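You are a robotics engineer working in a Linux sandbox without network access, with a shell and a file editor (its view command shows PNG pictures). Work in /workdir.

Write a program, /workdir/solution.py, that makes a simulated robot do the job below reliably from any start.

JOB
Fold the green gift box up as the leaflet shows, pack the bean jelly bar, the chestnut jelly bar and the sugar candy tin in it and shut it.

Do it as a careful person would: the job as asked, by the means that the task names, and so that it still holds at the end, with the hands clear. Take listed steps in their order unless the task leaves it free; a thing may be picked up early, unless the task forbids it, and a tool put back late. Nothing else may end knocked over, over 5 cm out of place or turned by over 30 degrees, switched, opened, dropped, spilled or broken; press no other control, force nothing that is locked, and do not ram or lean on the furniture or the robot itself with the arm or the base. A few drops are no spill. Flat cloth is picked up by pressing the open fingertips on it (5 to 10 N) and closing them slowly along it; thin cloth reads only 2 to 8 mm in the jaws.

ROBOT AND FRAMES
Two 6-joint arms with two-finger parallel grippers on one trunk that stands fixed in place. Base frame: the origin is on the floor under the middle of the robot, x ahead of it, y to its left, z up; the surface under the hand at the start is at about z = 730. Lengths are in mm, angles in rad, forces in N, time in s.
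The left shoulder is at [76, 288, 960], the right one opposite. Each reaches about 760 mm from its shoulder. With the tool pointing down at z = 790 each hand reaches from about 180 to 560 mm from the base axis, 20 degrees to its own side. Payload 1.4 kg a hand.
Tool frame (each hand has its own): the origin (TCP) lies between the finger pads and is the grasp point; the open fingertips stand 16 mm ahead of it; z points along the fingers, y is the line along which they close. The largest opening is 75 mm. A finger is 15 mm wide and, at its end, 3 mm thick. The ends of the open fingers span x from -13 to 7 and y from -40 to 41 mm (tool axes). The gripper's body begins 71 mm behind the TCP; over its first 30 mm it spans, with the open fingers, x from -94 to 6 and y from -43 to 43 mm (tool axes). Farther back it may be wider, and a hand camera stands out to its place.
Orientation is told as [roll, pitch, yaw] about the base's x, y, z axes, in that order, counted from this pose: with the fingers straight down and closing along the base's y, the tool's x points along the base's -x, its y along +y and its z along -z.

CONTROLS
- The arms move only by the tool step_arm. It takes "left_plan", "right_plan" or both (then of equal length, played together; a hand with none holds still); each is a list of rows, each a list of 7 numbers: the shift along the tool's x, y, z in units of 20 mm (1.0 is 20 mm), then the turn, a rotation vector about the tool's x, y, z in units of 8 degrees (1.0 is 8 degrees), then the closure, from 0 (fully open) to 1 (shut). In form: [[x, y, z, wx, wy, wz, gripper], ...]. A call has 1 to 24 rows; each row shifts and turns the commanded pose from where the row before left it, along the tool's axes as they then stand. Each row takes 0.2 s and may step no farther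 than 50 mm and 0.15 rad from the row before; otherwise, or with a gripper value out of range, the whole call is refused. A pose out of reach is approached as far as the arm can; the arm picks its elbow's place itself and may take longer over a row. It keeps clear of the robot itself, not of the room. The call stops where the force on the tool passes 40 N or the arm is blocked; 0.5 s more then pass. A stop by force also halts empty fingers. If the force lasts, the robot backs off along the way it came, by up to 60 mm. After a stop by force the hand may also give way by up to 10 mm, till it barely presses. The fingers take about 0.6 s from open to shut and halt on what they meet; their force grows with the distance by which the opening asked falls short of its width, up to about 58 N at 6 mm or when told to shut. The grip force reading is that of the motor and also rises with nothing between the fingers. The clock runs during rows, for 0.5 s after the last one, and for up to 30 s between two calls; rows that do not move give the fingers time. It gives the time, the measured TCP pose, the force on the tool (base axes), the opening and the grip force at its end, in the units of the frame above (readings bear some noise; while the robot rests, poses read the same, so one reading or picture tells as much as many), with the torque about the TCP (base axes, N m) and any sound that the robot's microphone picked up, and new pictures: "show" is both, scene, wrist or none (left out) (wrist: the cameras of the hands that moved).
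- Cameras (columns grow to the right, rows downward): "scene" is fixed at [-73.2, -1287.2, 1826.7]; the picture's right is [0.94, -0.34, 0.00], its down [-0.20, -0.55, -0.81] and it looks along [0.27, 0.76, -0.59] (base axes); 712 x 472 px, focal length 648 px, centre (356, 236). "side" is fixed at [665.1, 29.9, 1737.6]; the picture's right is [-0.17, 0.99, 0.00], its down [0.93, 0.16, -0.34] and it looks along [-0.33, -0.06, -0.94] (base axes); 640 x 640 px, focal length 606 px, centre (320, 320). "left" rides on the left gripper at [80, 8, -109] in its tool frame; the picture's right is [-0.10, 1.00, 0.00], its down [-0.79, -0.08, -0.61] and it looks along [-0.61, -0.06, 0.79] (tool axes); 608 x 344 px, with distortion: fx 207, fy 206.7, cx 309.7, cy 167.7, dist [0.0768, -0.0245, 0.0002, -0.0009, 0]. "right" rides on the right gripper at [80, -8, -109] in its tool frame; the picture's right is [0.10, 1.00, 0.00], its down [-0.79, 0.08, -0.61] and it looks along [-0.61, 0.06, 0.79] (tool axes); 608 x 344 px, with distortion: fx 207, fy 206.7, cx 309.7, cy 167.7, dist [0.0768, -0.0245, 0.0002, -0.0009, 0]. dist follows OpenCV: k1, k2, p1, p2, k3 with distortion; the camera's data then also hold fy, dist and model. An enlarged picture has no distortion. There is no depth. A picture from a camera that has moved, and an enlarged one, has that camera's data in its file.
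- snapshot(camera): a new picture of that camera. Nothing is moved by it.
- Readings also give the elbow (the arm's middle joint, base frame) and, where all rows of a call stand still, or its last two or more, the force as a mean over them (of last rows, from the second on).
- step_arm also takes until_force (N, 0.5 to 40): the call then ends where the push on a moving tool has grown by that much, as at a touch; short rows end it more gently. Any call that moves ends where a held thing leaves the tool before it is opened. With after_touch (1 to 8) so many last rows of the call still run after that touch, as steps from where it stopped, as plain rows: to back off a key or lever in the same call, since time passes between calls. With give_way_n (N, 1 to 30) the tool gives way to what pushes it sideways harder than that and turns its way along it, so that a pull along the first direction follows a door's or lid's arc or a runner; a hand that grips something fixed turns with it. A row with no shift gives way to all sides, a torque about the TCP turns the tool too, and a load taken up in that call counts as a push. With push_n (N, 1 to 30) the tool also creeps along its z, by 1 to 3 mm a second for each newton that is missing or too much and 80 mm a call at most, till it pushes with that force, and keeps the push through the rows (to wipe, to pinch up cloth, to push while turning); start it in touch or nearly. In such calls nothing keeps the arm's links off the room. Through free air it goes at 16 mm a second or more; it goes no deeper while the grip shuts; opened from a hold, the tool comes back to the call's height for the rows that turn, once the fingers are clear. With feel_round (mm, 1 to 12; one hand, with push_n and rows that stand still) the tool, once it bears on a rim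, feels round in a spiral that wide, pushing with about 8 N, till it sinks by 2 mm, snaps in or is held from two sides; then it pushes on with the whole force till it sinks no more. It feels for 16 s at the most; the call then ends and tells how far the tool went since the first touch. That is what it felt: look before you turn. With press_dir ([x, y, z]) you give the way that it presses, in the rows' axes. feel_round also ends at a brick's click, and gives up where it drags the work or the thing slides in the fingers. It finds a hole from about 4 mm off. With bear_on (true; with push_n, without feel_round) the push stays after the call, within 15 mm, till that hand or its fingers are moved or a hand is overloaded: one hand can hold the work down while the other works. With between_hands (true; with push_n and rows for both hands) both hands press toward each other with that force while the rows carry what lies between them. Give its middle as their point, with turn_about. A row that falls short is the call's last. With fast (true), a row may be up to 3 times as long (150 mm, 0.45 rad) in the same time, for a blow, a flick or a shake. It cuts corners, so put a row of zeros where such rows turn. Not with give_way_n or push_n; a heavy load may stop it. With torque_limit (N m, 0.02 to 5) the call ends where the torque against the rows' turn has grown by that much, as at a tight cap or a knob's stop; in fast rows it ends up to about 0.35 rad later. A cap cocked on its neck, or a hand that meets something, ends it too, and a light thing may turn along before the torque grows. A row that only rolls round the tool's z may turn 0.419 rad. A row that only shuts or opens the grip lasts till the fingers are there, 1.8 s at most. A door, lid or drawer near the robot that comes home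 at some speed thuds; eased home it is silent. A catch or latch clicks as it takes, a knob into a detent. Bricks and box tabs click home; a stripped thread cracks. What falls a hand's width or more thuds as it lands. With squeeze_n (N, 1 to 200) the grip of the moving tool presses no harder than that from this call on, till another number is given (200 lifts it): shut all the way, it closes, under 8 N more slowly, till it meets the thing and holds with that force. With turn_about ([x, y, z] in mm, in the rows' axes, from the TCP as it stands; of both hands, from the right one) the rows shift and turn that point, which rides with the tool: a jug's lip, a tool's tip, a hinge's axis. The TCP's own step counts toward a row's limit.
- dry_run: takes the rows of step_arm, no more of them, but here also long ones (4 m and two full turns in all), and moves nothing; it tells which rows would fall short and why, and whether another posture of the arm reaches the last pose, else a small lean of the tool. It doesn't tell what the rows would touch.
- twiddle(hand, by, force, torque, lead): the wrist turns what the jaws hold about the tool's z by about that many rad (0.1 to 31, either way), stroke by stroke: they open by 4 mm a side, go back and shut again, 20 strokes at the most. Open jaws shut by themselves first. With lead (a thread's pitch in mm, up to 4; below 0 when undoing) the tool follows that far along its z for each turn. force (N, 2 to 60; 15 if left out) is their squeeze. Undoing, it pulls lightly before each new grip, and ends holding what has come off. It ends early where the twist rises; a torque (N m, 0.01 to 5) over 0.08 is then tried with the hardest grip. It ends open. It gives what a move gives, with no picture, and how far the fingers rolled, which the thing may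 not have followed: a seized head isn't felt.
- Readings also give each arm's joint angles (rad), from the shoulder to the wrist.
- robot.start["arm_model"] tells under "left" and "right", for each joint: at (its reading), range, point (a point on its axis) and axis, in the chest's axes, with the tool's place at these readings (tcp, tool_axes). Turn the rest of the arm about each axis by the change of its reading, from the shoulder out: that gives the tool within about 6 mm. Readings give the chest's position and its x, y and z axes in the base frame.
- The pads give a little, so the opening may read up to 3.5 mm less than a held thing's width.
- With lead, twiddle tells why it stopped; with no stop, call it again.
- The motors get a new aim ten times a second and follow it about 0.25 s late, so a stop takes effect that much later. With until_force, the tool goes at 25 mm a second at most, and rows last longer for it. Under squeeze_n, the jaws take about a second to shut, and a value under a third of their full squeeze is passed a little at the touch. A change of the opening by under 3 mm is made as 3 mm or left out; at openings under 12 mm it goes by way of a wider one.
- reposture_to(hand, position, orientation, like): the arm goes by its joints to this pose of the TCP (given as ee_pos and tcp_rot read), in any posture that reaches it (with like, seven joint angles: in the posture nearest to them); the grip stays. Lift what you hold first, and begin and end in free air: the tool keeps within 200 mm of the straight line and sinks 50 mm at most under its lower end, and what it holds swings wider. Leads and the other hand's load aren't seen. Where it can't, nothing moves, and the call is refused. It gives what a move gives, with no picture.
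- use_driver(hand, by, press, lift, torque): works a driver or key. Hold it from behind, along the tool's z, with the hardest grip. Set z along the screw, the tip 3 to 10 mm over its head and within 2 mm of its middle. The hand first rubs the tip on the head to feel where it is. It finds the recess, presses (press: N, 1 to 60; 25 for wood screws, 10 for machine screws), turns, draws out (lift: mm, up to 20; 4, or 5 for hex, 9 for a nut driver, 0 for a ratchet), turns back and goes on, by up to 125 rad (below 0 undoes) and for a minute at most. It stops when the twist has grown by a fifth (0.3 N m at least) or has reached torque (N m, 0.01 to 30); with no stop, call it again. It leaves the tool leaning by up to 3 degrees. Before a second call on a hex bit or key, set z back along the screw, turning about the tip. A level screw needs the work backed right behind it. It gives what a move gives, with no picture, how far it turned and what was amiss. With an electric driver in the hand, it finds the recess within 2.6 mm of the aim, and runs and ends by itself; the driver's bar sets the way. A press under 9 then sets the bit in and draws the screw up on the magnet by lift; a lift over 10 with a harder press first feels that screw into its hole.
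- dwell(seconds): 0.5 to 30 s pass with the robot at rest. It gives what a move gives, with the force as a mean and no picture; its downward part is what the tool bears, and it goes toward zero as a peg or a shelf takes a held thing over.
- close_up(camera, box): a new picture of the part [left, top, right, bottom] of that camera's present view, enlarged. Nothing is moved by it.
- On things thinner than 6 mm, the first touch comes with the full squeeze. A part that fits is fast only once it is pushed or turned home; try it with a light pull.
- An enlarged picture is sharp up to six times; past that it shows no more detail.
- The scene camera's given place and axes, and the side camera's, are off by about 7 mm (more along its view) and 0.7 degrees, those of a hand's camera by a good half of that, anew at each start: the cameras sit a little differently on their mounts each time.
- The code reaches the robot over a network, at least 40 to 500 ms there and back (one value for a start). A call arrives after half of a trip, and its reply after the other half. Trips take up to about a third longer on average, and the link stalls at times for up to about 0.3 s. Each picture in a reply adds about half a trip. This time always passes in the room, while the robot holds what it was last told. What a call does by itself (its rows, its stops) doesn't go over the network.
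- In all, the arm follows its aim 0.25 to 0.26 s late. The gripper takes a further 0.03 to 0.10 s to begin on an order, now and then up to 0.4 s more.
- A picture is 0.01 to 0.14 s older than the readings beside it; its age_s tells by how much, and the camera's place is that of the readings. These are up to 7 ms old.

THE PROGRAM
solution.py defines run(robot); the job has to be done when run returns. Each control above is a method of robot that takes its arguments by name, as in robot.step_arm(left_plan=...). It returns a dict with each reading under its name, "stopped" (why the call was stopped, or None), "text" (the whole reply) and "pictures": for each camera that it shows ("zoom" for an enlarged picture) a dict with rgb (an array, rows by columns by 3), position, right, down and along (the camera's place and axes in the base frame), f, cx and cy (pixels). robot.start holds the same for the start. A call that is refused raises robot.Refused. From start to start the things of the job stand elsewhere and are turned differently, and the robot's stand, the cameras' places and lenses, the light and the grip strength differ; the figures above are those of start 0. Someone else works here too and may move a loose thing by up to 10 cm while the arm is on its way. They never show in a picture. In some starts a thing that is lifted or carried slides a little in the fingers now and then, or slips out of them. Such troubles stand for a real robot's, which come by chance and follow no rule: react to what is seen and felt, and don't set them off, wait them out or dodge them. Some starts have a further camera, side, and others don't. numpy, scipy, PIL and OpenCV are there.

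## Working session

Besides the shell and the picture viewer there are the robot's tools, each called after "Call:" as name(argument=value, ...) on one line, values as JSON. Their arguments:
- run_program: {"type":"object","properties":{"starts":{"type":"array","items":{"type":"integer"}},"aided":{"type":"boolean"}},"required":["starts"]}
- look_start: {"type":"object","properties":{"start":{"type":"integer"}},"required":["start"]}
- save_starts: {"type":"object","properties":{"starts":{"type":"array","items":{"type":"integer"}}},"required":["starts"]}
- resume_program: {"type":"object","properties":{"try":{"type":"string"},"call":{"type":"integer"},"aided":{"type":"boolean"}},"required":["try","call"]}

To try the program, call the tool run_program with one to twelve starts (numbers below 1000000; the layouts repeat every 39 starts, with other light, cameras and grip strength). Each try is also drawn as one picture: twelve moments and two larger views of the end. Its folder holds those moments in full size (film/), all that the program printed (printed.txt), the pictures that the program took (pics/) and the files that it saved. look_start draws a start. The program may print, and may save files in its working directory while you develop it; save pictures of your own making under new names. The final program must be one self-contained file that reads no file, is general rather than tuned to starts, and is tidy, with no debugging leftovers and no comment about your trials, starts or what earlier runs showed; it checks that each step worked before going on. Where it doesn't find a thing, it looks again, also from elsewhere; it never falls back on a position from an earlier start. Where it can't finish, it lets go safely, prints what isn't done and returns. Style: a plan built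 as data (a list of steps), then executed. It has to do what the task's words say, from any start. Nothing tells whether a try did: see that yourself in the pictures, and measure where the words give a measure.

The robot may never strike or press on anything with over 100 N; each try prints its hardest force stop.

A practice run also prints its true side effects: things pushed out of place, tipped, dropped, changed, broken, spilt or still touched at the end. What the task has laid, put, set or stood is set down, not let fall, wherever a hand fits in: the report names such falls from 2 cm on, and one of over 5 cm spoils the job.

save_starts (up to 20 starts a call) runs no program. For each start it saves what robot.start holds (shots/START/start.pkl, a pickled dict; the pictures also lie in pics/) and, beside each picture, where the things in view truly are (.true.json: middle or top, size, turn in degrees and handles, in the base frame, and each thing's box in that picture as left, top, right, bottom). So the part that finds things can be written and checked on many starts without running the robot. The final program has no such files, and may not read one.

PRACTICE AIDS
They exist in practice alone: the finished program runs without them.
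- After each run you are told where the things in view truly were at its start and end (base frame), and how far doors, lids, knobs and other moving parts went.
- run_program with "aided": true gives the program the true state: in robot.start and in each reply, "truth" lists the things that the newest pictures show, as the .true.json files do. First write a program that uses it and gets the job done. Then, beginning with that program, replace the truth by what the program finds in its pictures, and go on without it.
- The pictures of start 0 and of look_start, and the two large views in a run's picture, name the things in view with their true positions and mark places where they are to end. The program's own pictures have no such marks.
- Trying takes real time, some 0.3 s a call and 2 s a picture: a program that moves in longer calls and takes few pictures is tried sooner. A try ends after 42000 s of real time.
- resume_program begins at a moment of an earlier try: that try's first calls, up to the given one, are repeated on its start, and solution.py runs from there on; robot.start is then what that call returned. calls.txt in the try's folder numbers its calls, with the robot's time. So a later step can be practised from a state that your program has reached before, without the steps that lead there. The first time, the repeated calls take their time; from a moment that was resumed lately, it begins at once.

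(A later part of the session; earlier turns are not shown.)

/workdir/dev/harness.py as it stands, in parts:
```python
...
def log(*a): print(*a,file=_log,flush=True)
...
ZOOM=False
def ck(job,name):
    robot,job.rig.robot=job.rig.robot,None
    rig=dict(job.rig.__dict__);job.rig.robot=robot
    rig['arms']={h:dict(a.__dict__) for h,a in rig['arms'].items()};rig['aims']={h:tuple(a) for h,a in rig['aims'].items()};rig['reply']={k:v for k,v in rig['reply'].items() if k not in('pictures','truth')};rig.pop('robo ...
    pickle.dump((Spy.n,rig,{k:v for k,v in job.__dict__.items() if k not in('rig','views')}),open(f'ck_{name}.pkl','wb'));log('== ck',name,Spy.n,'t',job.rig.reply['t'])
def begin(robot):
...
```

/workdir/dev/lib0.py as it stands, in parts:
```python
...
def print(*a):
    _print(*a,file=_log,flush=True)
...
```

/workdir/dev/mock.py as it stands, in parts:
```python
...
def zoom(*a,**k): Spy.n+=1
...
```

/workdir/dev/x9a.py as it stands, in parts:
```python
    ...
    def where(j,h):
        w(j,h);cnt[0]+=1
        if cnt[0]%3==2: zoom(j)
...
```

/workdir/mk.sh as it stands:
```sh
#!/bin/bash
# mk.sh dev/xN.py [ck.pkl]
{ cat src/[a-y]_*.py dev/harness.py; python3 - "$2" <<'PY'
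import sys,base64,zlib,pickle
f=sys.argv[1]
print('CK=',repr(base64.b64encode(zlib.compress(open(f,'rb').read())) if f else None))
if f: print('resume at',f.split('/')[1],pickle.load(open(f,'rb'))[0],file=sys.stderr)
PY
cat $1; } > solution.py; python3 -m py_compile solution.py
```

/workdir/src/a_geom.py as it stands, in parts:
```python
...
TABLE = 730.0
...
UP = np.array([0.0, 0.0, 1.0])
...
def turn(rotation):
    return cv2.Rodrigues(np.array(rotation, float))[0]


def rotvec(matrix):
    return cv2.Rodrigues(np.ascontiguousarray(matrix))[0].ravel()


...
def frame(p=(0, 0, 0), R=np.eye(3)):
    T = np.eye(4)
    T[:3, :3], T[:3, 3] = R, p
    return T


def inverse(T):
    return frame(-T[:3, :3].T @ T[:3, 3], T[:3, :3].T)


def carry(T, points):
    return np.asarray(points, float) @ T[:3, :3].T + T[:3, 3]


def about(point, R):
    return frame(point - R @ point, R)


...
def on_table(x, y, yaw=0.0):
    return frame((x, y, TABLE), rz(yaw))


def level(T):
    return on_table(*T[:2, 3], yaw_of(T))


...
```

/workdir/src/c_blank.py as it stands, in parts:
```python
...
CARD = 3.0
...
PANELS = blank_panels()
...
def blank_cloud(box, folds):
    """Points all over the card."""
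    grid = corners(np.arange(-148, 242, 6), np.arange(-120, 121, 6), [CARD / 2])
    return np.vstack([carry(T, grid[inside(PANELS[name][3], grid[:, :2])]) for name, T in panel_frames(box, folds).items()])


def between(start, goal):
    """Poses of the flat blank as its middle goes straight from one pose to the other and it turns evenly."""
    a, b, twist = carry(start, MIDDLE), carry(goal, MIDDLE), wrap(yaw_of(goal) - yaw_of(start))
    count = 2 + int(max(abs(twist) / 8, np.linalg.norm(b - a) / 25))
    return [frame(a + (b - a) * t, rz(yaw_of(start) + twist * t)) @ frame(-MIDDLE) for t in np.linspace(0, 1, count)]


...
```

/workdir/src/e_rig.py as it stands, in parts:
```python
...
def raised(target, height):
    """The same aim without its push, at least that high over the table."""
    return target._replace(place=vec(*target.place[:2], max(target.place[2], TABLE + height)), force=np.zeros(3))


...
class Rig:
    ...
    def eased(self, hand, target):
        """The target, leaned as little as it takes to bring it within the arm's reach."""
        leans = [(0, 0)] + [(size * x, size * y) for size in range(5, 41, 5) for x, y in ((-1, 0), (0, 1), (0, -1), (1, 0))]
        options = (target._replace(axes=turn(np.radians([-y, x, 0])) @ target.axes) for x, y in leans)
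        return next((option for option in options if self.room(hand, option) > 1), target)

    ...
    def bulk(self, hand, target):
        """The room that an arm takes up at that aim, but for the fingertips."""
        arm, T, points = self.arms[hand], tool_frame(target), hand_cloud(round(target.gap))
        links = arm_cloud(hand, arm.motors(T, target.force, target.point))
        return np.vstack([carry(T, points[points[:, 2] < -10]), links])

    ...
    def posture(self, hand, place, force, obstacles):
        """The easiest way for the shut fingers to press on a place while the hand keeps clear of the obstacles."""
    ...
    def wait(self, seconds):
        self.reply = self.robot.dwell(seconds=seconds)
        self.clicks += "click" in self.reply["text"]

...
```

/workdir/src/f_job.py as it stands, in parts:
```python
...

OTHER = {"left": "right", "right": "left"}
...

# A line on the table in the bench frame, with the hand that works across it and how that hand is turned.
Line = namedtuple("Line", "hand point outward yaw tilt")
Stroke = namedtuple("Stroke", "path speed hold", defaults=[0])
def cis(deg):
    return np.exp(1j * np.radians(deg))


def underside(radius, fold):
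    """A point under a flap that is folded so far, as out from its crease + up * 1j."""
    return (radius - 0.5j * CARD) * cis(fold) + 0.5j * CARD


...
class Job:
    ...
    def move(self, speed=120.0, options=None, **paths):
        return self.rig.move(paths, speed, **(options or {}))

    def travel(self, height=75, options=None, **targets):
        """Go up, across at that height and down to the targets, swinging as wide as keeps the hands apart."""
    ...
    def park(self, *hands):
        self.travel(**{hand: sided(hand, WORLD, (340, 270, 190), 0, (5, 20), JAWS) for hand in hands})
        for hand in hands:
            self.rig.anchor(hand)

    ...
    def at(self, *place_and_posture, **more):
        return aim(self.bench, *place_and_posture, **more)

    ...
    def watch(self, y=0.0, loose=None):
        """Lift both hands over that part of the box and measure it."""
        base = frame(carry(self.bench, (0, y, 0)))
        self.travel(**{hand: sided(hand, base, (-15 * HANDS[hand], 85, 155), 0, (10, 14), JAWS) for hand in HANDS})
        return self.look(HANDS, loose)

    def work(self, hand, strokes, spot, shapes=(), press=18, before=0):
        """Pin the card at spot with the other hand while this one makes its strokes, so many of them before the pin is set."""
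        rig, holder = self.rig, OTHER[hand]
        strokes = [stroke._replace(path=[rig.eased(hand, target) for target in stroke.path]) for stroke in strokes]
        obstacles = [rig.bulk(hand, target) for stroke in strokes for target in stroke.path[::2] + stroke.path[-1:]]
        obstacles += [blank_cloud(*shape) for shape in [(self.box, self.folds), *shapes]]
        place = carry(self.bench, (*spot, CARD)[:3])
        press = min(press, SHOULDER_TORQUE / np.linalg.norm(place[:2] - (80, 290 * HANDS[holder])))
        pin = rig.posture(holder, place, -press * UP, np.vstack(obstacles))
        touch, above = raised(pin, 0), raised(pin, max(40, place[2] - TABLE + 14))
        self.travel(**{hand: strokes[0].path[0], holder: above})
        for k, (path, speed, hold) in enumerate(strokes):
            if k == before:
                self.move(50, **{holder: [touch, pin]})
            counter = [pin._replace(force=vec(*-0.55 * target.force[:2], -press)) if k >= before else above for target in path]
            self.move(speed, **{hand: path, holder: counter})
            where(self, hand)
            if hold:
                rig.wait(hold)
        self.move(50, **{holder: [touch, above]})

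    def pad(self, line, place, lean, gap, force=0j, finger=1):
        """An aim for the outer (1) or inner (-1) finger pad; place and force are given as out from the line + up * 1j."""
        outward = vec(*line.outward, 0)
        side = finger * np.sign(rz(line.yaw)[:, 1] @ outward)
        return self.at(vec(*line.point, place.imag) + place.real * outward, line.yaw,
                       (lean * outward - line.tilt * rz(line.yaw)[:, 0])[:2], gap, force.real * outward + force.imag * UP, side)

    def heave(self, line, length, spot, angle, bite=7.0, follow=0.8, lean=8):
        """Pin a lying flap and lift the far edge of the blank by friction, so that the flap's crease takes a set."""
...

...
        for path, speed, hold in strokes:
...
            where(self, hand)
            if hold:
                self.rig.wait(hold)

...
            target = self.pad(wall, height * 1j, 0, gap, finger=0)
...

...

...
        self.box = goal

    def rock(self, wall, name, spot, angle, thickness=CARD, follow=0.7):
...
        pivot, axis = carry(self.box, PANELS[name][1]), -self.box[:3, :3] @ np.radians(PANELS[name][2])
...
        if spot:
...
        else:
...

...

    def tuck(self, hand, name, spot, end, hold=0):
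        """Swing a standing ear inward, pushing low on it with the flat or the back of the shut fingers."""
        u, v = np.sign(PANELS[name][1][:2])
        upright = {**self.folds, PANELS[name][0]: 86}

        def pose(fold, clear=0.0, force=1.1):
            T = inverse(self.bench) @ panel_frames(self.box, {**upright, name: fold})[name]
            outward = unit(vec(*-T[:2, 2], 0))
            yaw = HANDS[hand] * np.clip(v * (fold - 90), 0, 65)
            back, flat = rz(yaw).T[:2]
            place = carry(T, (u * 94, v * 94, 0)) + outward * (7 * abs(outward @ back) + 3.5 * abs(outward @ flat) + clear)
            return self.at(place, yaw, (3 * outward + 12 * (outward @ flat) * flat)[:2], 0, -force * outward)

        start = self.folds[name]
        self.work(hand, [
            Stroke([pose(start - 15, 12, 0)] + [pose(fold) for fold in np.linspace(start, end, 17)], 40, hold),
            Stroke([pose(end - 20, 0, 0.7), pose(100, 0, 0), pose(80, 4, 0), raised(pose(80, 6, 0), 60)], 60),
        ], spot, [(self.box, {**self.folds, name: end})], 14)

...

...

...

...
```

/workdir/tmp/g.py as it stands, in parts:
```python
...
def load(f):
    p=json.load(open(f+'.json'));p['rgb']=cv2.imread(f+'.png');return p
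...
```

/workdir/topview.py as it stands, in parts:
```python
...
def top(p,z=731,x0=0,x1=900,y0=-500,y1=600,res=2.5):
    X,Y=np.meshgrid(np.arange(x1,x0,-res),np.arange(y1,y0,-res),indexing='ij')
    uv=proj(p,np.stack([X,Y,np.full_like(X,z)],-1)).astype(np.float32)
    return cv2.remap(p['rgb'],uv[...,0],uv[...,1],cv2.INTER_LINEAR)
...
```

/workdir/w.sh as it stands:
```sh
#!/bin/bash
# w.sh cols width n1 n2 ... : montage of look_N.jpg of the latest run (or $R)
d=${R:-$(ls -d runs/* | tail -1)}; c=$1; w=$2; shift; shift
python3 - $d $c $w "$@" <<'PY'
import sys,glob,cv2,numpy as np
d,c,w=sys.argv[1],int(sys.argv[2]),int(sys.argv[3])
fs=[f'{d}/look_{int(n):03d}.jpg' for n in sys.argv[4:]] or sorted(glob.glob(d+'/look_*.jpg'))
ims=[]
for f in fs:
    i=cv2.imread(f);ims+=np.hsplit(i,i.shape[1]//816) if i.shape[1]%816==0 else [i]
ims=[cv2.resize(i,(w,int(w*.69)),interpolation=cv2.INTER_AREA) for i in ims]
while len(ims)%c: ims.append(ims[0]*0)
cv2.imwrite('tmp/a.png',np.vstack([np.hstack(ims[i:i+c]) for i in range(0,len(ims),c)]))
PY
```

View /workdir/tmp/a.png

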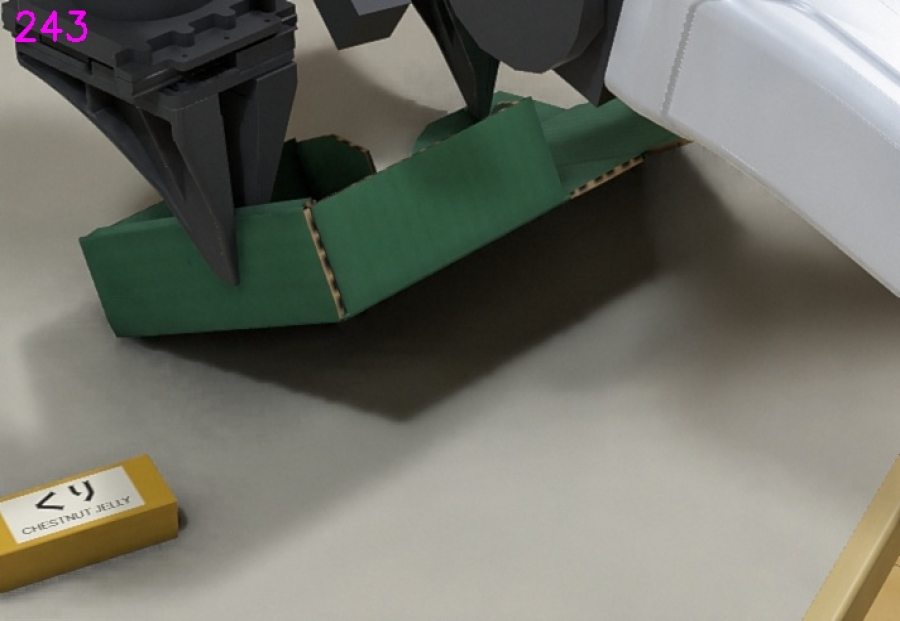

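```bash
cd /workdir
python3 - <<'E'
s=open('src/f_job.py').read()
a=s.index('    def rock(self'); b=s.index('    def tuck(self')
s=s[:a]+'''    def alone(self, hand, strokes):
        """Make strokes with one hand while the other stays out of the way."""
        self.park(OTHER[hand])
        self.travel(**{hand: self.rig.eased(hand, strokes[0].path[0])})
        for path, speed, hold in strokes:
            self.move(speed, **{hand: [self.rig.eased(hand, target) for target in path]})
            where(self, hand)
            if hold:
                self.rig.wait(hold)

    def handling(self, wall, thickness, legs, follow=1.0):
        """Strokes that pinch a standing wall, take it through each leg's motions and let go."""
        def pose(motion, gap, height=20):
            target = self.pad(wall, height * 1j, 0, gap, finger=0)
            return target._replace(place=carry(motion, target.place), axes=turn(follow * rotvec(motion[:3, :3])) @ target.axes)

        still, shut, last = frame(), thickness - 2.2, legs[-1][-1]
        return ([Stroke([pose(still, 44, 55), pose(still, 44), pose(still, shut)], 50, 0.5)]
                + [Stroke([pose(motion, shut) for motion in leg], 60, 0.5) for leg in legs]
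                + [Stroke([pose(last, 30), pose(last, 30, 60)], 70)])

    def shift(self, wall, goal):
        """Slide the tray to the goal by its front wall."""
        start = level(self.box)
        self.alone(wall.hand, self.handling(wall, ROLLED, [[pose @ inverse(start) for pose in between(start, goal)]]))
        self.box = goal

    def rock(self, wall, name, spot, angle, thickness=CARD, follow=0.7):
        """Tip the box by a standing wall over the crease of a flap that stays down, so that the crease takes a set."""
        pivot, axis = carry(self.box, PANELS[name][1]), -self.box[:3, :3] @ np.radians(PANELS[name][2])
        legs = [[about(pivot, turn(tip * axis)) for tip in tips] for tips in (np.linspace(0, angle, 6), np.linspace(angle, 5, 4))]
        strokes = self.handling(wall, thickness, legs, follow)
        if spot:
            self.work(wall.hand, strokes, spot, [(legs[0][-1] @ self.box, self.folds)], 14)
        else:
            self.alone(wall.hand, strokes)

    def sweep(self, line, name, length, torque, spot, end, hold=0, scoop=15):
        """Put a finger, leaning by scoop, under a flap that stands off the table and fold the flap to end."""
        lifted = name == "lid flap" and self.folds[name] < 15
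        start, overlap = 18 if lifted else self.folds[name], max(12, length / 8)

        def pose(fold, clear=0.0, load=1.0):
            lean = np.interp(fold, (20, 75), (scoop, 15))
            lever = length if fold < 90 - lean else length - overlap
            tip = underside(lever, fold)
            if fold < 90 - lean:
                tip -= min((tip.imag - 2.5) / cis(lean).real, overlap) * cis(90 - lean)
            rise = min(90 - fold, lean + 5)
            force = load * torque * np.interp(fold, (start - 3, start + 10, 128, 160), (0, 1, 1, 1.7)) / (lever * cis(fold + rise).imag)
            return self.pad(line, tip + clear, lean, 64, -force * cis(-rise))

        back, away = min(end, 100), scoop * 2 / 3
        self.work(line.hand, [
            Stroke([raised(pose(start, away + 2, 0), 12), pose(start, away, 0), pose(start, 0 if lifted else 5, 0)], 40),
            Stroke([pose(fold) for fold in np.linspace(start, end, 26)], max(30, length / 3), hold),
            Stroke([pose(fold, 0, load) for fold, load in zip(np.linspace(end, back, 4), (0.8, 0.6, 0.5, 0.4))]
                   + [pose(back - 25, 8, 0), raised(pose(back - 25, 12, 0), length + 15)], 60),
        ], spot, [(self.box, {**self.folds, name: fold}) for fold in (min(end, 90), end)], before=int(lifted))

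'''+s[b:]
s=s.replace('OTHER = {"left": "right", "right": "left"}\n','OTHER = {"left": "right", "right": "left"}\nROLLED = 7.2  # the rolled front wall, as the jaws should take it\n')
s+='''

    def shut(self, line, spot):
        """Push the lid up and over with the shut fingers while the other hand holds the front wall down, then press it home."""
        wall, lid = self.folds["back wall"], self.folds["lid"]

        def pose(wall, lid, push, clear=0.0):
            way = wall + lid
            lean = np.interp(way, (50, 100), (35, 20))
            edge = 40.8 * cis(wall) + underside(108.7, way)
            tip = edge - 22 * cis(max(way, 101 - lean)) + np.interp(way, (120, 180), (3, 0)) + clear
            return self.pad(line, tip, lean, 0, push * cis(90 + max(way, 101 - lean)), 0)

        rise = [pose(wall, lid, 0, 20)] + [pose(fold, lid + 5, 1.3) for fold in np.linspace(wall, 90, 7)]
        over = [pose(90, fold, 2.4) for fold in np.linspace(lid + 12, 68, 9)]
        self.work(line.hand, [Stroke(rise, 60), Stroke(over, 50), Stroke([pose(90, 74, 3), pose(90, 80, 4)], 20),
                              Stroke([pose(90, 86, 5), pose(90, 90, 8)], 20)], spot, [(self.box, {**self.folds, "back wall": 90, "lid": 60})])
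        self.move(30, **{line.hand: [pose(90, 90, 13)] * 3}); where(self, line.hand)
        self.move(40, **{line.hand: [pose(90, 90, 0), raised(pose(90, 90, 0), 110)]}); where(self, line.hand)
'''
open('src/f_job.py','w').write(s)
E
cat > dev/x18.py <<'E'
def run(robot):
    global ZOOM
    job=begin(robot);rig=job.rig;ZOOM=False
    try:
        FW=Line('left',(0,55.8),(0,1),0,0)
        job.shift(FW,on_table(420,100,-100));job.watch(-90)
        job.sweep(Line('right',(77,-170),(1,0),90,15),'left lid wing',33,130,(-30,-125),160,8);job.folds['left lid wing']=92;job.watch(-90,{'left lid wing':(0,120)})
        ck(job,'wings');ZOOM=True
        job.rock(FW,'back wall',None,44,ROLLED,1);job.folds['back wall']=12;job.watch(-90,{'back wall':(0,30)})
        ck(job,'tip')
        job.sweep(Line('right',(0,-208.7),(0,-1),0,0),'lid flap',32.6,190,(0,-115),168,8,55);job.folds['lid flap']=98;job.watch(-90,{'lid flap':(0,120)})
        ck(job,'flap')
    except Halted as e: log('HALT',e)
E
./mk.sh dev/x18.py runs/055_start17/ck_wings.pkl && python3 dev/mock.py -v | grep -v ' at '
```

```text
   posture left 4 30 [-20.  20.]
call 301 {'rightq': (0, array([25., 60., 48., 76., 20., 49.]))}
call 309 {'rightq': (-1, array([26., 58., 47., 76., 18., 21.]))}
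== ck wings 311 t 786.8
== ck tip 327 t 808.8000000000001
   posture left -1 30 [-10.  30.]
call 333 {'hands': 10, 'right FLAP': (4, array([-32., -40., -20.]))}
call 336 {'right FLAP': (6, array([-32., -40., -20.])), 'hands': 10}
== ck flap 341 t 844.6
mock ok t=845resume at 055_start17 290
```

```bash
cd /workdir; sed -i "s/Line('right',(0,-208.7),(0,-1),0,0),'lid flap',32.6,190,(0,-115)/Line('right',(30,-208.7),(0,-1),0,0),'lid flap',32.6,190,(-50,-160)/" dev/x18.py; ./mk.sh dev/x18.py runs/055_start17/ck_wings.pkl && python3 dev/mock.py -v | grep -v ' at '
```

```text
   posture left 4 30 [-20.  20.]
call 301 {'rightq': (0, array([25., 60., 48., 76., 20., 49.]))}
call 309 {'rightq': (-1, array([26., 58., 47., 76., 18., 21.]))}
== ck wings 311 t 786.8
== ck tip 327 t 808.8000000000001
   posture left -9 0 [0. 0.]
call 331 {'hands': 10}
call 332 {'hands': 1}
call 333 {'hands': 1, 'right FLAP': (4, array([ -8., -40., -20.]))}
call 336 {'right FLAP': (6, array([ -8., -40., -20.])), 'hands': 0}
call 338 {'hands': 1}
call 339 {'hands': 2}
== ck flap 341 t 846.2
mock ok t=846resume at 055_start17 290
```

```bash
cd /workdir; sed -i 's/def sweep(self, line, name, length, torque, spot, end, hold=0, scoop=15)/def sweep(self, line, name, length, torque, spot, end, hold=0, scoop=15, gap=64)/; s/return self.pad(line, tip + clear, lean, 64, -force/return self.pad(line, tip + clear, lean, gap, -force/' src/f_job.py
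cat > tmp/t.py <<'E'
def run(robot):
    job=begin(robot);rig=job.rig
    job.move=job.travel=lambda *a,**k:0
    for box in [(420,100,-100),(400,110,-90)]:
      job.box=on_table(*box);job.folds.update({'left lid wing':95})
      for v,tilt,gap,spot in [(45,0,40,(-40,-155)),(45,0,40,(-20,-155)),(45,-10,40,(-45,-155)),(0,0,40,(0,-145)),(-45,10,40,(40,-155)),(-45,20,40,(20,-155)),(45,0,30,(-45,-155))]:
        print(box,v,tilt,gap,spot,end='')
        job.sweep(Line('right',(v,-208.7),(0,-1),0,tilt),'lid flap',32.6,190,spot,168,8,55,gap)
E
./mk.sh tmp/t.py runs/055_start17/ck_wings.pkl; python3 dev/mock.py -v | grep posture
```

```text
(420, 100, -100) 45 0 40 (-40, -155)   posture left 7 30 [ 0. 20.]
(420, 100, -100) 45 0 40 (-20, -155)   posture left 9 30 [-20.  20.]
(420, 100, -100) 45 -10 40 (-45, -155)   posture left 3 30 [10. 20.]
(420, 100, -100) 0 0 40 (0, -145)   posture left -1 0 [-10.  40.]
(420, 100, -100) -45 10 40 (40, -155)   posture left -6 -30 [ 0. 40.]
(420, 100, -100) -45 20 40 (20, -155)   posture left 2 0 [ 0. 30.]
(420, 100, -100) 45 0 30 (-45, -155)   posture left 7 30 [10. 20.]
(400, 110, -90) 45 0 40 (-40, -155)   posture left 3 30 [-10.  20.]
(400, 110, -90) 45 0 40 (-20, -155)   posture left 9 30 [-20.  20.]
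(400, 110, -90) 45 -10 40 (-45, -155)   posture left 5 30 [ 0. 20.]
(400, 110, -90) 0 0 40 (0, -145)   posture left 1 0 [-20.  40.]
(400, 110, -90) -45 10 40 (40, -155)   posture left -2 0 [-20.  40.]
(400, 110, -90) -45 20 40 (20, -155)   posture left 4 0 [ 0. 30.]
(400, 110, -90) 45 0 30 (-45, -155)   posture left 5 30 [ 0. 20.]resume at 055_start17 290
```

```bash
cd /workdir; sed -i "s/Line('right',(30,-208.7),(0,-1),0,0),'lid flap',32.6,190,(-50,-160),168,8,55/Line('right',(40,-208.7),(0,-1),0,0),'lid flap',32.6,190,(-15,-155),168,8,55,40/" dev/x18.py; ./mk.sh dev/x18.py runs/055_start17/ck_wings.pkl && python3 dev/mock.py -v | grep -v ' at '
cat > l.sh <<'E'
#!/bin/bash
# l.sh [panels to hide, e.g. 'LFE|RFE']
sed -E "s/ (${1:-XX})-?[0-9]+(\(-?[0-9]+\))?//g; s/\.0([],])/\1/g" ${R:-$(ls -d runs/* | tail -1)}/log.txt
E
```

```text
   posture left 4 30 [-20.  20.]
call 301 {'rightq': (0, array([25., 60., 48., 76., 20., 49.]))}
call 309 {'rightq': (-1, array([26., 58., 47., 76., 18., 21.]))}
== ck wings 311 t 786.8
== ck tip 327 t 808.8000000000001
   posture left -7 30 [ 0. 20.]
call 333 {'hands': 4, 'right LW': (3, array([-32.,  24., -20.])), 'right FLAP': (1, array([-16., -36., -20.]))}
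call 336 {'right FLAP': (2, array([-16., -36., -20.])), 'hands': 3, 'right LW': (4, array([-32.,  24., -20.]))}
== ck flap 341 t 844.4
mock ok t=844resume at 055_start17 290
```

Call:
resume_program(try="055_start17", call=290, aided=true)

```text
start 17: the program ran to its end; ended at 754 s after 11 calls; force stops 0; side effects: none; picture: runs/056_start17/film.png
truly, at the start (base frame, mm): green gift box middle [393.0, 41.0, 731.0], turned -78.0 degrees; bean jelly bar middle [400.0, 340.0, 739.0], turned -83.0 degrees; green gift box inside top [394.0, 41.0, 733.0], turned -78.0 degrees; chestnut jelly bar middle [511.0, 240.0, 739.0], turned -125.0 degrees; sugar candy tin middle [324.0, -154.0, 739.0], turned -108.0 degrees; green gift box inner wall middle [268.0, 15.0, 731.0], turned to -0.0 degrees (shut 90.0, open 0.0); green gift box wall top middle [291.0, 20.0, 731.0], turned to -0.0 degrees (shut 90.0, open 0.0); green gift box front wall middle [315.0, 25.0, 731.0], turned to -0.0 degrees (shut 90.0, open 0.0); green gift box right front ear middle [333.0, -75.0, 731.0], turned to -0.0 degrees (shut 90.0, open 0.0); green gift box left side middle [372.0, 141.0, 731.0], turned to 0.0 degrees (shut 90.0, open 0.0); green gift box left back ear middle [450.0, 157.0, 731.0], turned to 0.0 degrees (shut 90.0, open 0.0); green gift box left front ear middle [293.0, 124.0, 731.0], turned to -0.0 degrees (shut 90.0, open 0.0); green gift box right side middle [413.0, -59.0, 731.0], turned to 0.0 degrees (shut 90.0, open 0.0); green gift box left lid wing middle [528.0, 162.0, 731.0], turned to 0.0 degrees (shut 90.0, open 0.0); green gift box back wall middle [471.0, 57.0, 731.0], turned to -0.0 degrees (shut 90.0, open 0.0); green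 gift box right back ear middle [491.0, -43.0, 731.0], turned to 0.0 degrees (shut 90.0, open 0.0)
truly, at the end (base frame, mm): green gift box middle [457.0, 82.0, 732.0], turned 167.0 degrees; bean jelly bar middle [400.0, 340.0, 739.0], turned -83.0 degrees; green gift box inside top [456.0, 80.0, 733.0], turned 167.0 degrees; chestnut jelly bar middle [511.0, 240.0, 739.0], turned -125.0 degrees; sugar candy tin middle [312.0, -158.0, 739.0], turned -107.0 degrees; green gift box right back ear middle [385.0, 35.0, 753.0], turned to 76.0 degrees (shut 90.0, open 0.0); green gift box right side middle [376.0, 100.0, 752.0], turned to 87.1 degrees (shut 90.0, open 0.0); green gift box back wall middle [439.0, 4.0, 732.0], turned to -0.1 degrees (shut 90.0, open 0.0); green gift box left back ear middle [503.0, 14.0, 754.0], turned to 89.1 degrees (shut 90.0, open 0.0); green gift box right front ear middle [414.0, 151.0, 753.0], turned to 84.4 degrees (shut 90.0, open 0.0); green gift box lid middle [423.0, -69.0, 732.0], turned to 0.1 degrees (shut 90.0, open 0.0); green gift box left lid wing middle [512.0, -91.0, 732.0], turned to 3.4 degrees (shut 90.0, open 0.0); green gift box right lid wing middle [332.0, -51.0, 732.0], turned to 0.0 degrees (shut 90.0, open 0.0); green gift box left side middle [538.0, 63.0, 752.0], turned to 85.5 degrees (shut 90.0, open 0.0); green gift box inner wall middle [478.0, 176.0, 769.0], turned to 49.9 degrees (shut 90.0, open 0.0); green gift box left front ear middle [526.0, 125.0, 754.0], turned to 85.3 degrees (shut 90.0, open 0.0)
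truly, parts that move: green gift box inner wall turns from 90 (shut) to 0 (open) degrees: -0 at the start, -0 to 103.8 on the way, 49.9 at the end; green gift box wall top turns from 90 (shut) to 0 (open) degrees: -0 at the start, -0 to 82.2 on the way, 38.1 at the end; green gift box front wall turns from 90 (shut) to 0 (open) degrees: -0 at the start, -0 to 90.6 on the way, 17.3 at the end; green gift box right front ear turns from 90 (shut) to 0 (open) degrees: -0 at the start, -0 to 90 on the way, 84.4 at the end; green gift box left side turns from 90 (shut) to 0 (open) degrees: 0 at the start, 0 to 88.6 on the way, 85.5 at the end; green gift box left back ear turns from 90 (shut) to 0 (open) degrees: 0 at the start, 0 to 89.4 on the way, 89.1 at the end; green gift box left front ear turns from 90 (shut) to 0 (open) degrees: -0 at the start, -0 to 85.3 on the way, 85.3 at the end; green gift box right side turns from 90 (shut) to 0 (open) degrees: 0 at the start, 0 to 90.1 on the way, 87.1 at the end
```

```bash
cd /workdir; ./l.sh 'LFE|RFE|LBE|RBE|LS|RS|FW|IW'; ./w.sh 6 320
```

```text
    293 left at [-57.6   1.9  44.8] aim [-55.8  -0.   20.1] F [ 0.4 -0.6 -0.3] gap 6.4
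    295 left at [-58.3 -27.8  44.6] aim [-59.5 -30.6  20.1] F [ 0.1  4.4 -0.6] gap 6.4
    297 left at [-54.9 -30.7  83.4] aim [-59.5 -30.6  60.1] F [-0.2 -0.1 -0.5] gap 30.4
  look 300 hit 299/125 box [443.3  80.3 729.9] [   0.     0.  -103.2] ([457, 82, 732], 257, 0) WT89(38) LW60(3) RW102
   posture left 4 30 [-20.  20.]
   !! 301 right hand out of reach, approached as far as the arm can: row 7 (row 7: joint 4 at its end (1 is at the shoulder); short by 5.0 mm and 0.052 rad)
HALT a pose was out of reach
```

View /workdir/tmp/a.png

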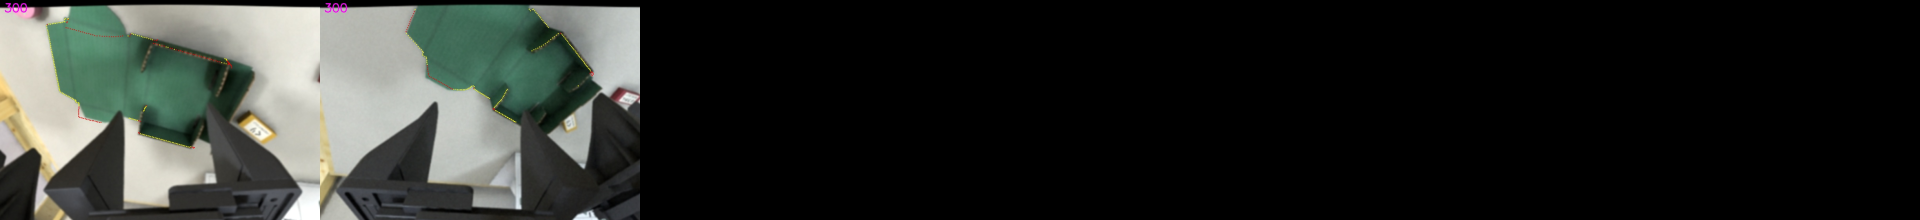

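```bash
cd /workdir; cat topview.py | head -40; python3 - <<'E'
import pickle,numpy as np
np.set_printoptions(precision=2,suppress=True)
for s in range(20):
    d=pickle.load(open(f'shots/{s}/start.pkl','rb'));p=d['pictures']
    print(s,list(p),np.round(p['scene']['position']),p['scene']['rgb'].shape[:2],round(p['scene']['f']),np.round(p['side']['position']) if 'side' in p else '')
E
```

```text
import numpy as np, cv2, pickle
def proj(p,P):
    d=P-np.array(p['position'])
    x=d@np.array(p['right']);y=d@np.array(p['down']);z=d@np.array(p['along'])
    x=x/z;y=y/z
    if 'dist' in p and p['dist'] is not None:
        k1,k2,p1,p2,k3=p['dist'];r2=x*x+y*y;f=1+k1*r2+k2*r2*r2
        x,y=x*f+2*p1*x*y+p2*(r2+2*x*x),y*f+p1*(r2+2*y*y)+2*p2*x*y
    return np.stack([p['cx']+p['f']*x,p['cy']+p.get('fy',p['f'])*y],-1)
def top(p,z=731,x0=0,x1=900,y0=-500,y1=600,res=2.5):
    X,Y=np.meshgrid(np.arange(x1,x0,-res),np.arange(y1,y0,-res),indexing='ij')
    uv=proj(p,np.stack([X,Y,np.full_like(X,z)],-1)).astype(np.float32)
    return cv2.remap(p['rgb'],uv[...,0],uv[...,1],cv2.INTER_LINEAR)
if __name__=='__main__':
    ims=[]
    for s in range(20):
        st=pickle.load(open(f'shots/{s}/start.pkl','rb'))
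        im=top(st['pictures']['side']).copy()
        cv2.putText(im,str(s),(5,25),0,0.9,(255,255,0),2)
        for x in range(0,900,100): cv2.line(im,(235,int((900-x)/2.5)),(245,int((900-x)/2.5)),(255,0,0),1)
        ims.append(im)
    M=np.vstack([np.hstack(ims[i:i+4]) for i in range(0,20,4)])
    cv2.imwrite('tmp/a.png',M[...,::-1])
0 ['scene', 'right', 'left', 'side'] [  -73. -1287.  1827.] (472, 712) 648 [ 665.   30. 1738.]
1 ['scene', 'right', 'left', 'side'] [ -34.  831. 1390.] (472, 712) 635 [ 153.  216. 1791.]
2 ['scene', 'right', 'left', 'side'] [ 799.  646. 1391.] (472, 712) 472 [-113.  290. 2069.]
3 ['scene', 'right', 'left', 'side'] [-211.  972. 1568.] (472, 712) 648 [ 617.   41. 1745.]
4 ['scene', 'right', 'left', 'side'] [ 223.  879. 1392.] (472, 712) 648 [ 448. -257. 2161.]
5 ['scene', 'right', 'left', 'side'] [ 518.  925. 1406.] (472, 712) 514 [ -238. -1023.  1822.]
6 ['scene', 'right', 'left', 'side'] [ -76. 1126. 1529.] (472, 712) 648 [  80. -100. 2093.]
7 ['scene', 'right', 'left', 'side'] [ 153.  689. 1527.] (472, 712) 644 [ 172.   22. 1823.]
8 ['scene', 'right', 'left', 'side'] [ 182.  875. 1350.] (472, 712) 598 [  59.   48. 1777.]
9 ['scene', 'right', 'left', 'side'] [ 151.  928. 1391.] (472, 712) 638 [ 564.   69. 1760.]
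10 ['scene', 'right', 'left', 'side'] [ 418.  743. 1588.] (472, 712) 540 [  38.  351. 2042.]
11 ['scene', 'right', 'left', 'side'] [ 146.  679. 1487.] (472, 712) 631 [-421. 1052. 1971.]
12 ['scene', 'right', 'left', 'side'] [ 236.  742. 1409.] (472, 712) 619 [ 675.   94. 1722.]
13 ['scene', 'right', 'left', 'side'] [ 612. -295. 1550.] (472, 712) 506 [ 106.  111. 1728.]
14 ['scene', 'right', 'left', 'side'] [-159.  714. 1546.] (472, 712) 545 [ 204.  279. 2193.]
15 ['scene', 'right', 'left', 'side'] [ 201.  808. 1484.] (472, 712) 648 [ 605.  136. 1757.]
16 ['scene', 'right', 'left', 'side'] [ -78. 1144. 1546.] (472, 712) 648 [ 505.   -8. 1763.]
17 ['scene', 'right', 'left', 'side'] [  35.  874. 1390.] (472, 712) 591 [ 646.  175. 2142.]
18 ['scene', 'right', 'left', 'side'] [ 299.  890. 1541.] (472, 712) 648 [ 300.  286. 1802.]
19 ['scene', 'right', 'left', 'side'] [-367.  964. 1610.] (472, 712) 648 [ -31.   95. 2124.]
```

```bash
cd /workdir; python3 - <<'E'
from topview import *
ims=[];res=2.6
for s in range(20):
    st=pickle.load(open(f'shots/{s}/start.pkl','rb'))
    im=top(st['pictures']['side'],731,80,800,-480,520,res).copy()
    cv2.putText(im,str(s),(5,25),0,0.9,(255,255,0),2)
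    for x in (250,520): cv2.line(im,(int((520-260)/res),int((800-x)/res)),(int((520+180)/res),int((800-x)/res)),(255,0,0),1)
    ims.append(im)
cv2.imwrite('tmp/a.png',np.vstack([np.hstack(ims[i:i+5]) for i in range(0,20,5)])[...,::-1])
E
```

```text
(no output)
```

View /workdir/tmp/a.png

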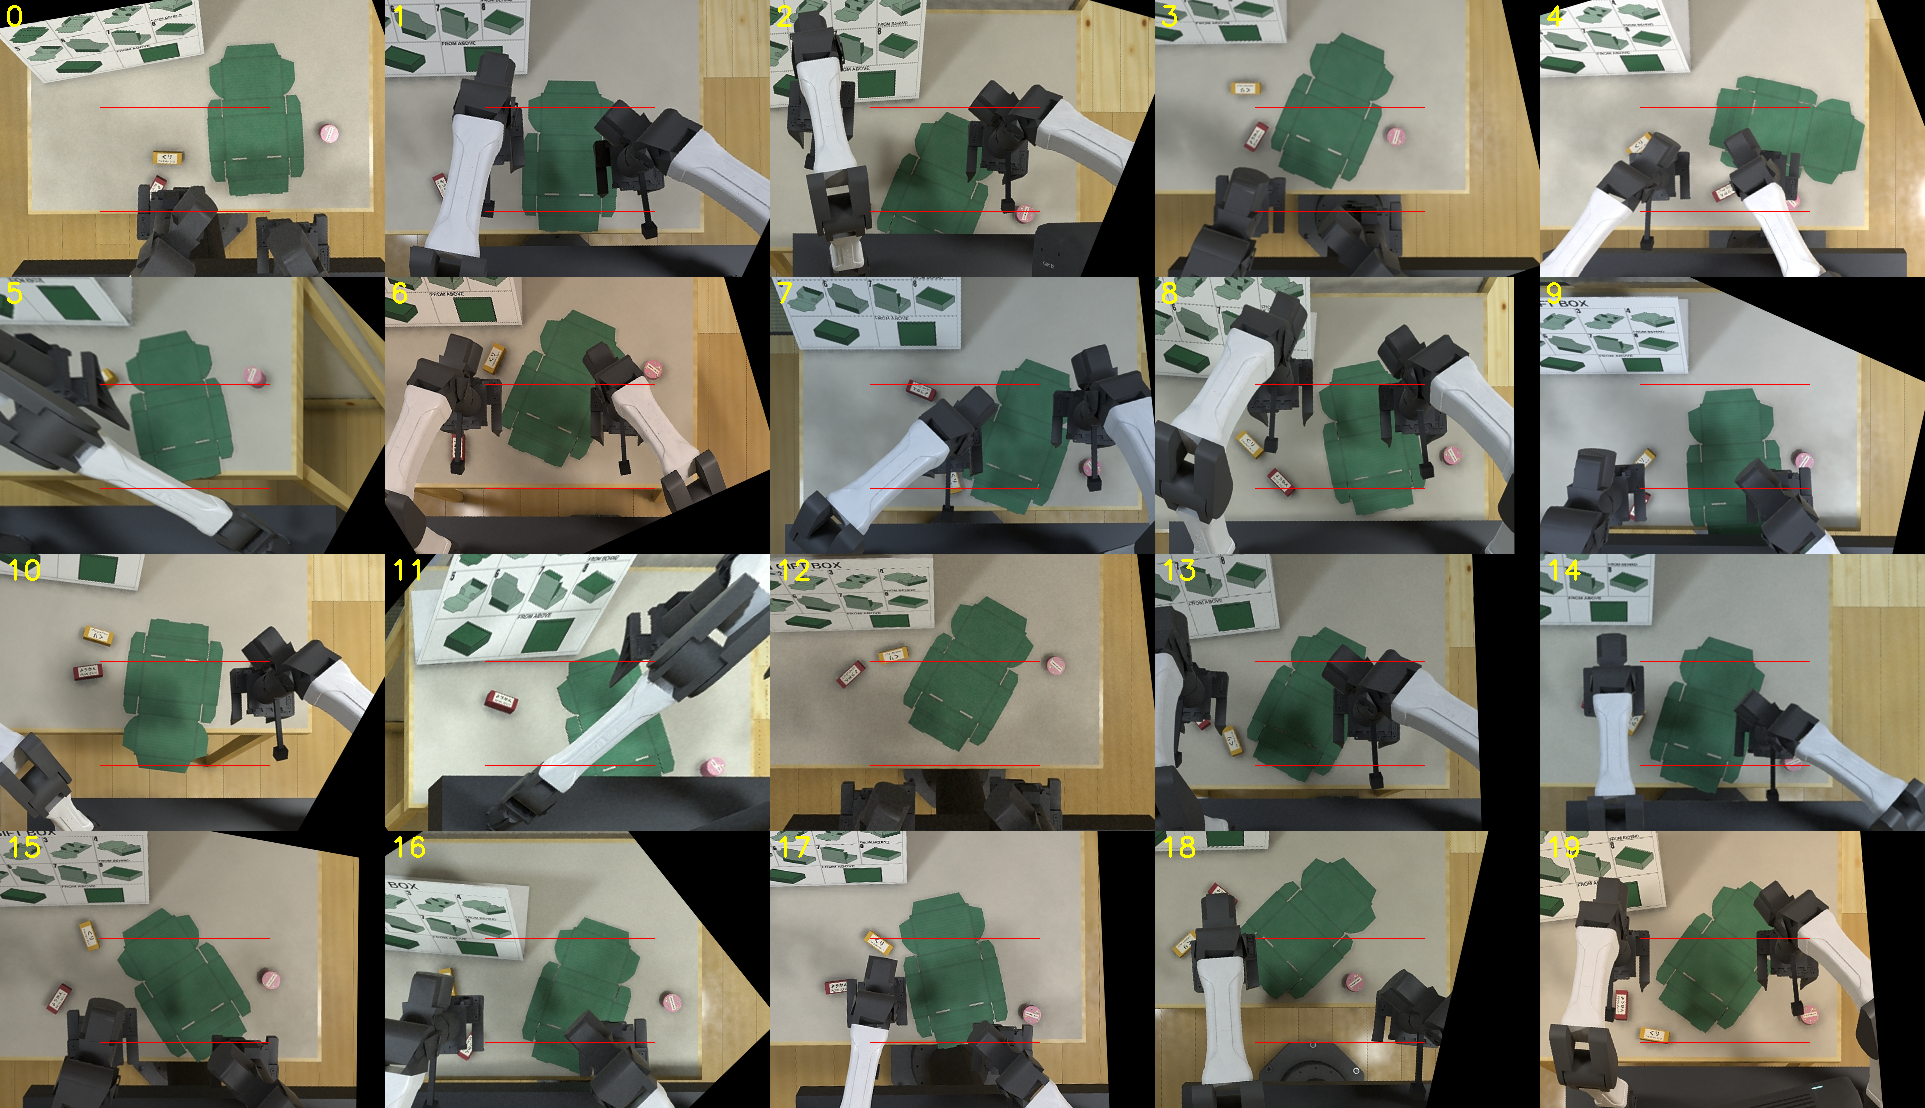

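```bash
cd /workdir
python3 - <<'E'
s=open('src/f_job.py').read()
s=s.replace("for shape in [(self.box, self.folds), *shapes]]","for shape in [(self.box, self.folds), *shapes][before:]]")
s=s.replace("[(self.box, {**self.folds, name: fold}) for fold in (min(end, 90), end)], before","[(self.box, {**self.folds, \"back wall\": 0, name: fold}) for fold in (min(end, 90), end)], before")
open('src/f_job.py','w').write(s)
E
cat > dev/x18.py <<'E'
def run(robot):
    global ZOOM
    job=begin(robot);rig=job.rig;ZOOM=False
    try:
        crown=job.at((-30,51.5,45),0,(0,0),0,(0,0,-22))
        job.alone('left',[Stroke([raised(crown,58),raised(crown,0),crown],40,8),Stroke([raised(crown,0),raised(crown,60)],60)]);job.watch(0)
        job.shift(Line('left',(-82,20),(-1,0),-90,15),on_table(418,92,-103));job.watch(-90)
        job.heave(Line('left',(77,-154),(-1,0),-90,20),187,(99,-178),42,6,.6);job.folds['left lid wing']=14;job.watch(-90,{'left lid wing':(0,40)})
        job.heave(Line('right',(-77,-174),(1,0),90,3),186,(-99,-154),42,4,.6);job.folds['right lid wing']=14;job.watch(-90,{'right lid wing':(0,40)})
        ck(job,'wset')
        job.sweep(Line('right',(77,-170),(1,0),90,15),'left lid wing',33,130,(-30,-125),160,8);job.folds['left lid wing']=92;job.watch(-90,{'left lid wing':(0,120)})
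        job.sweep(Line('left',(-77,-156),(-1,0),-90,20),'right lid wing',33,130,(15,-194),160,8);job.folds['right lid wing']=92;job.watch(-90,{'right lid wing':(0,120)})
        ck(job,'wings')
        job.rock(Line('left',(-82,30),(-1,0),-90,30),'back wall',(-5,-84),48);job.folds['back wall']=12;job.watch(-90,{'back wall':(0,30)})
        ck(job,'tip');ZOOM=True
        job.sweep(Line('right',(28,-208.7),(0,-1),0,0),'lid flap',32.6,190,(-22,-152),168,8,55,40);job.folds['lid flap']=98;job.watch(-90,{'lid flap':(0,120)})
        ck(job,'flap')
        job.sweep(Line('right',(0,-59.2),(0,-1),0,0),'back wall',149.5,200,(0,15),97,3,45);job.folds['back wall']=50;job.watch(-30,{'back wall':(10,90)})
        ck(job,'bw')
        job.shut(Line('right',(0,-59.2),(0,-1),0,0),(-20,55.5,45))
        job.folds.update({'back wall':90,'lid':90});job.watch(0)
        for _ in range(2): rig.wait(10);zoom(job)
        ck(job,'shut')
    except Halted as e: log('HALT',e)
E
sed -i 's/self.handling(wall, ROLLED, \[\[pose/self.handling(wall, CARD, [[pose/; s/Slide the tray to the goal by its front wall/Slide the box to the goal by a standing wall/' src/f_job.py
./mk.sh dev/x18.py runs/054_start17/ck_roll.pkl && python3 dev/mock.py -v | grep -v ' at '
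```

```text
   posture right 13 0 [  0. -30.]
   posture left 16 -90 [-10.   0.]
call 254 {'hands': 4}
call 255 {'hands': 7}
call 260 {'hands': 9}
== ck wset 263 t 678.9
   posture left 4 30 [-20.  20.]
   posture right 7 0 [  0. -30.]
== ck wings 285 t 752.8999999999997
   posture right 8 -30 [-20. -30.]
call 288 {'left WT': (5, array([  8.,   4., -20.]))}
call 290 {'left WT': (5, array([  8.,   4., -20.]))}
== ck tip 298 t 782.1999999999998
   posture left 10 30 [-20.  20.]
call 304 {'right FLAP': (1, array([-16., -36., -20.]))}
call 307 {'right FLAP': (5, array([-16., -36., -20.]))}
== ck flap 312 t 818.1999999999998
   posture left -6 0 [-10.  20.]
call 314 {'left WT': (4, array([-40.,  16., -28.]))}
call 315 {'left WT': (4, array([-40.,  16., -28.]))}
call 317 {'left WT': (4, array([-40.,  16., -28.]))}
call 318 {'left WT': (4, array([-40.,  16., -28.])), 'hands': 6}
call 321 {'left WT': (4, array([-40.,  16., -28.])), 'hands': 6}
call 323 {'left WT': (4, array([-40.,  16., -28.]))}
== ck bw 326 t 848.3999999999997
   posture left 10 0 [10. 40.]
call 340 {'rightq': (0, array([ 41.,  62.,  43.,  59.,  11., -56.]))}
== ck shut 348 t 900.5999999999997
mock ok t=901resume at 054_start17 225
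```

```bash
cd /workdir; python3 - <<'E'
s=open('src/f_job.py').read()
s=s.replace('''        pin = rig.posture(holder, place, -press * UP, np.vstack(obstacles))
        touch, above = raised(pin, 0), raised(pin, max(40, place[2] - TABLE + 14))
''','''        lift = 35 if before else 14
        pin = rig.posture(holder, place, -press * UP, np.vstack(arm + [points - lift * UP for points in (arm[0], arm[-1])] + card))
        touch, above = raised(pin, 0), raised(pin, place[2] - TABLE + lift)
''').replace("obstacles = [rig.bulk(hand, target) for stroke","arm = [rig.bulk(hand, target) for stroke").replace("obstacles += [blank_cloud(*shape)","card = [blank_cloud(*shape)")
open('src/f_job.py','w').write(s)
E
sed -i "s/Line('right',(0,-59.2),(0,-1),0,0),'back wall',149.5,200,(0,15),97,3,45/Line('right',(15,-59.2),(0,-1),0,0),'back wall',149.5,200,(-10,10),86,3,45,35/" dev/x18.py
./mk.sh dev/x18.py runs/054_start17/ck_roll.pkl && python3 dev/mock.py -v | grep -v ' at '
```

```text
   posture right 13 0 [  0. -30.]
   posture left 16 -90 [-10.   0.]
call 254 {'hands': 7}
call 260 {'hands': 9}
== ck wset 263 t 677.3000000000001
   posture left 4 30 [-20.  20.]
   posture right 7 0 [  0. -30.]
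== ck wings 285 t 749.6999999999999
   posture right 8 -30 [-20. -30.]
call 288 {'left WT': (5, array([  8.,   4., -20.]))}
call 290 {'left WT': (5, array([  8.,   4., -20.]))}
== ck tip 298 t 778.2
   posture left 10 30 [-20.  20.]
call 304 {'right FLAP': (1, array([-16., -36., -20.]))}
call 307 {'right FLAP': (5, array([-16., -36., -20.]))}
== ck flap 312 t 814.2
   posture left 5 0 [-10.  10.]
call 317 {'right FLAP': (3, array([-32.,  16., -20.]))}
call 318 {'hands': 12}
call 321 {'hands': 12}
== ck bw 326 t 843.5999999999999
   posture left 10 0 [10. 40.]
call 340 {'rightq': (0, array([ 41.,  62.,  43.,  59.,  11., -56.]))}
== ck shut 348 t 895.7999999999998
mock ok t=896resume at 054_start17 225
```

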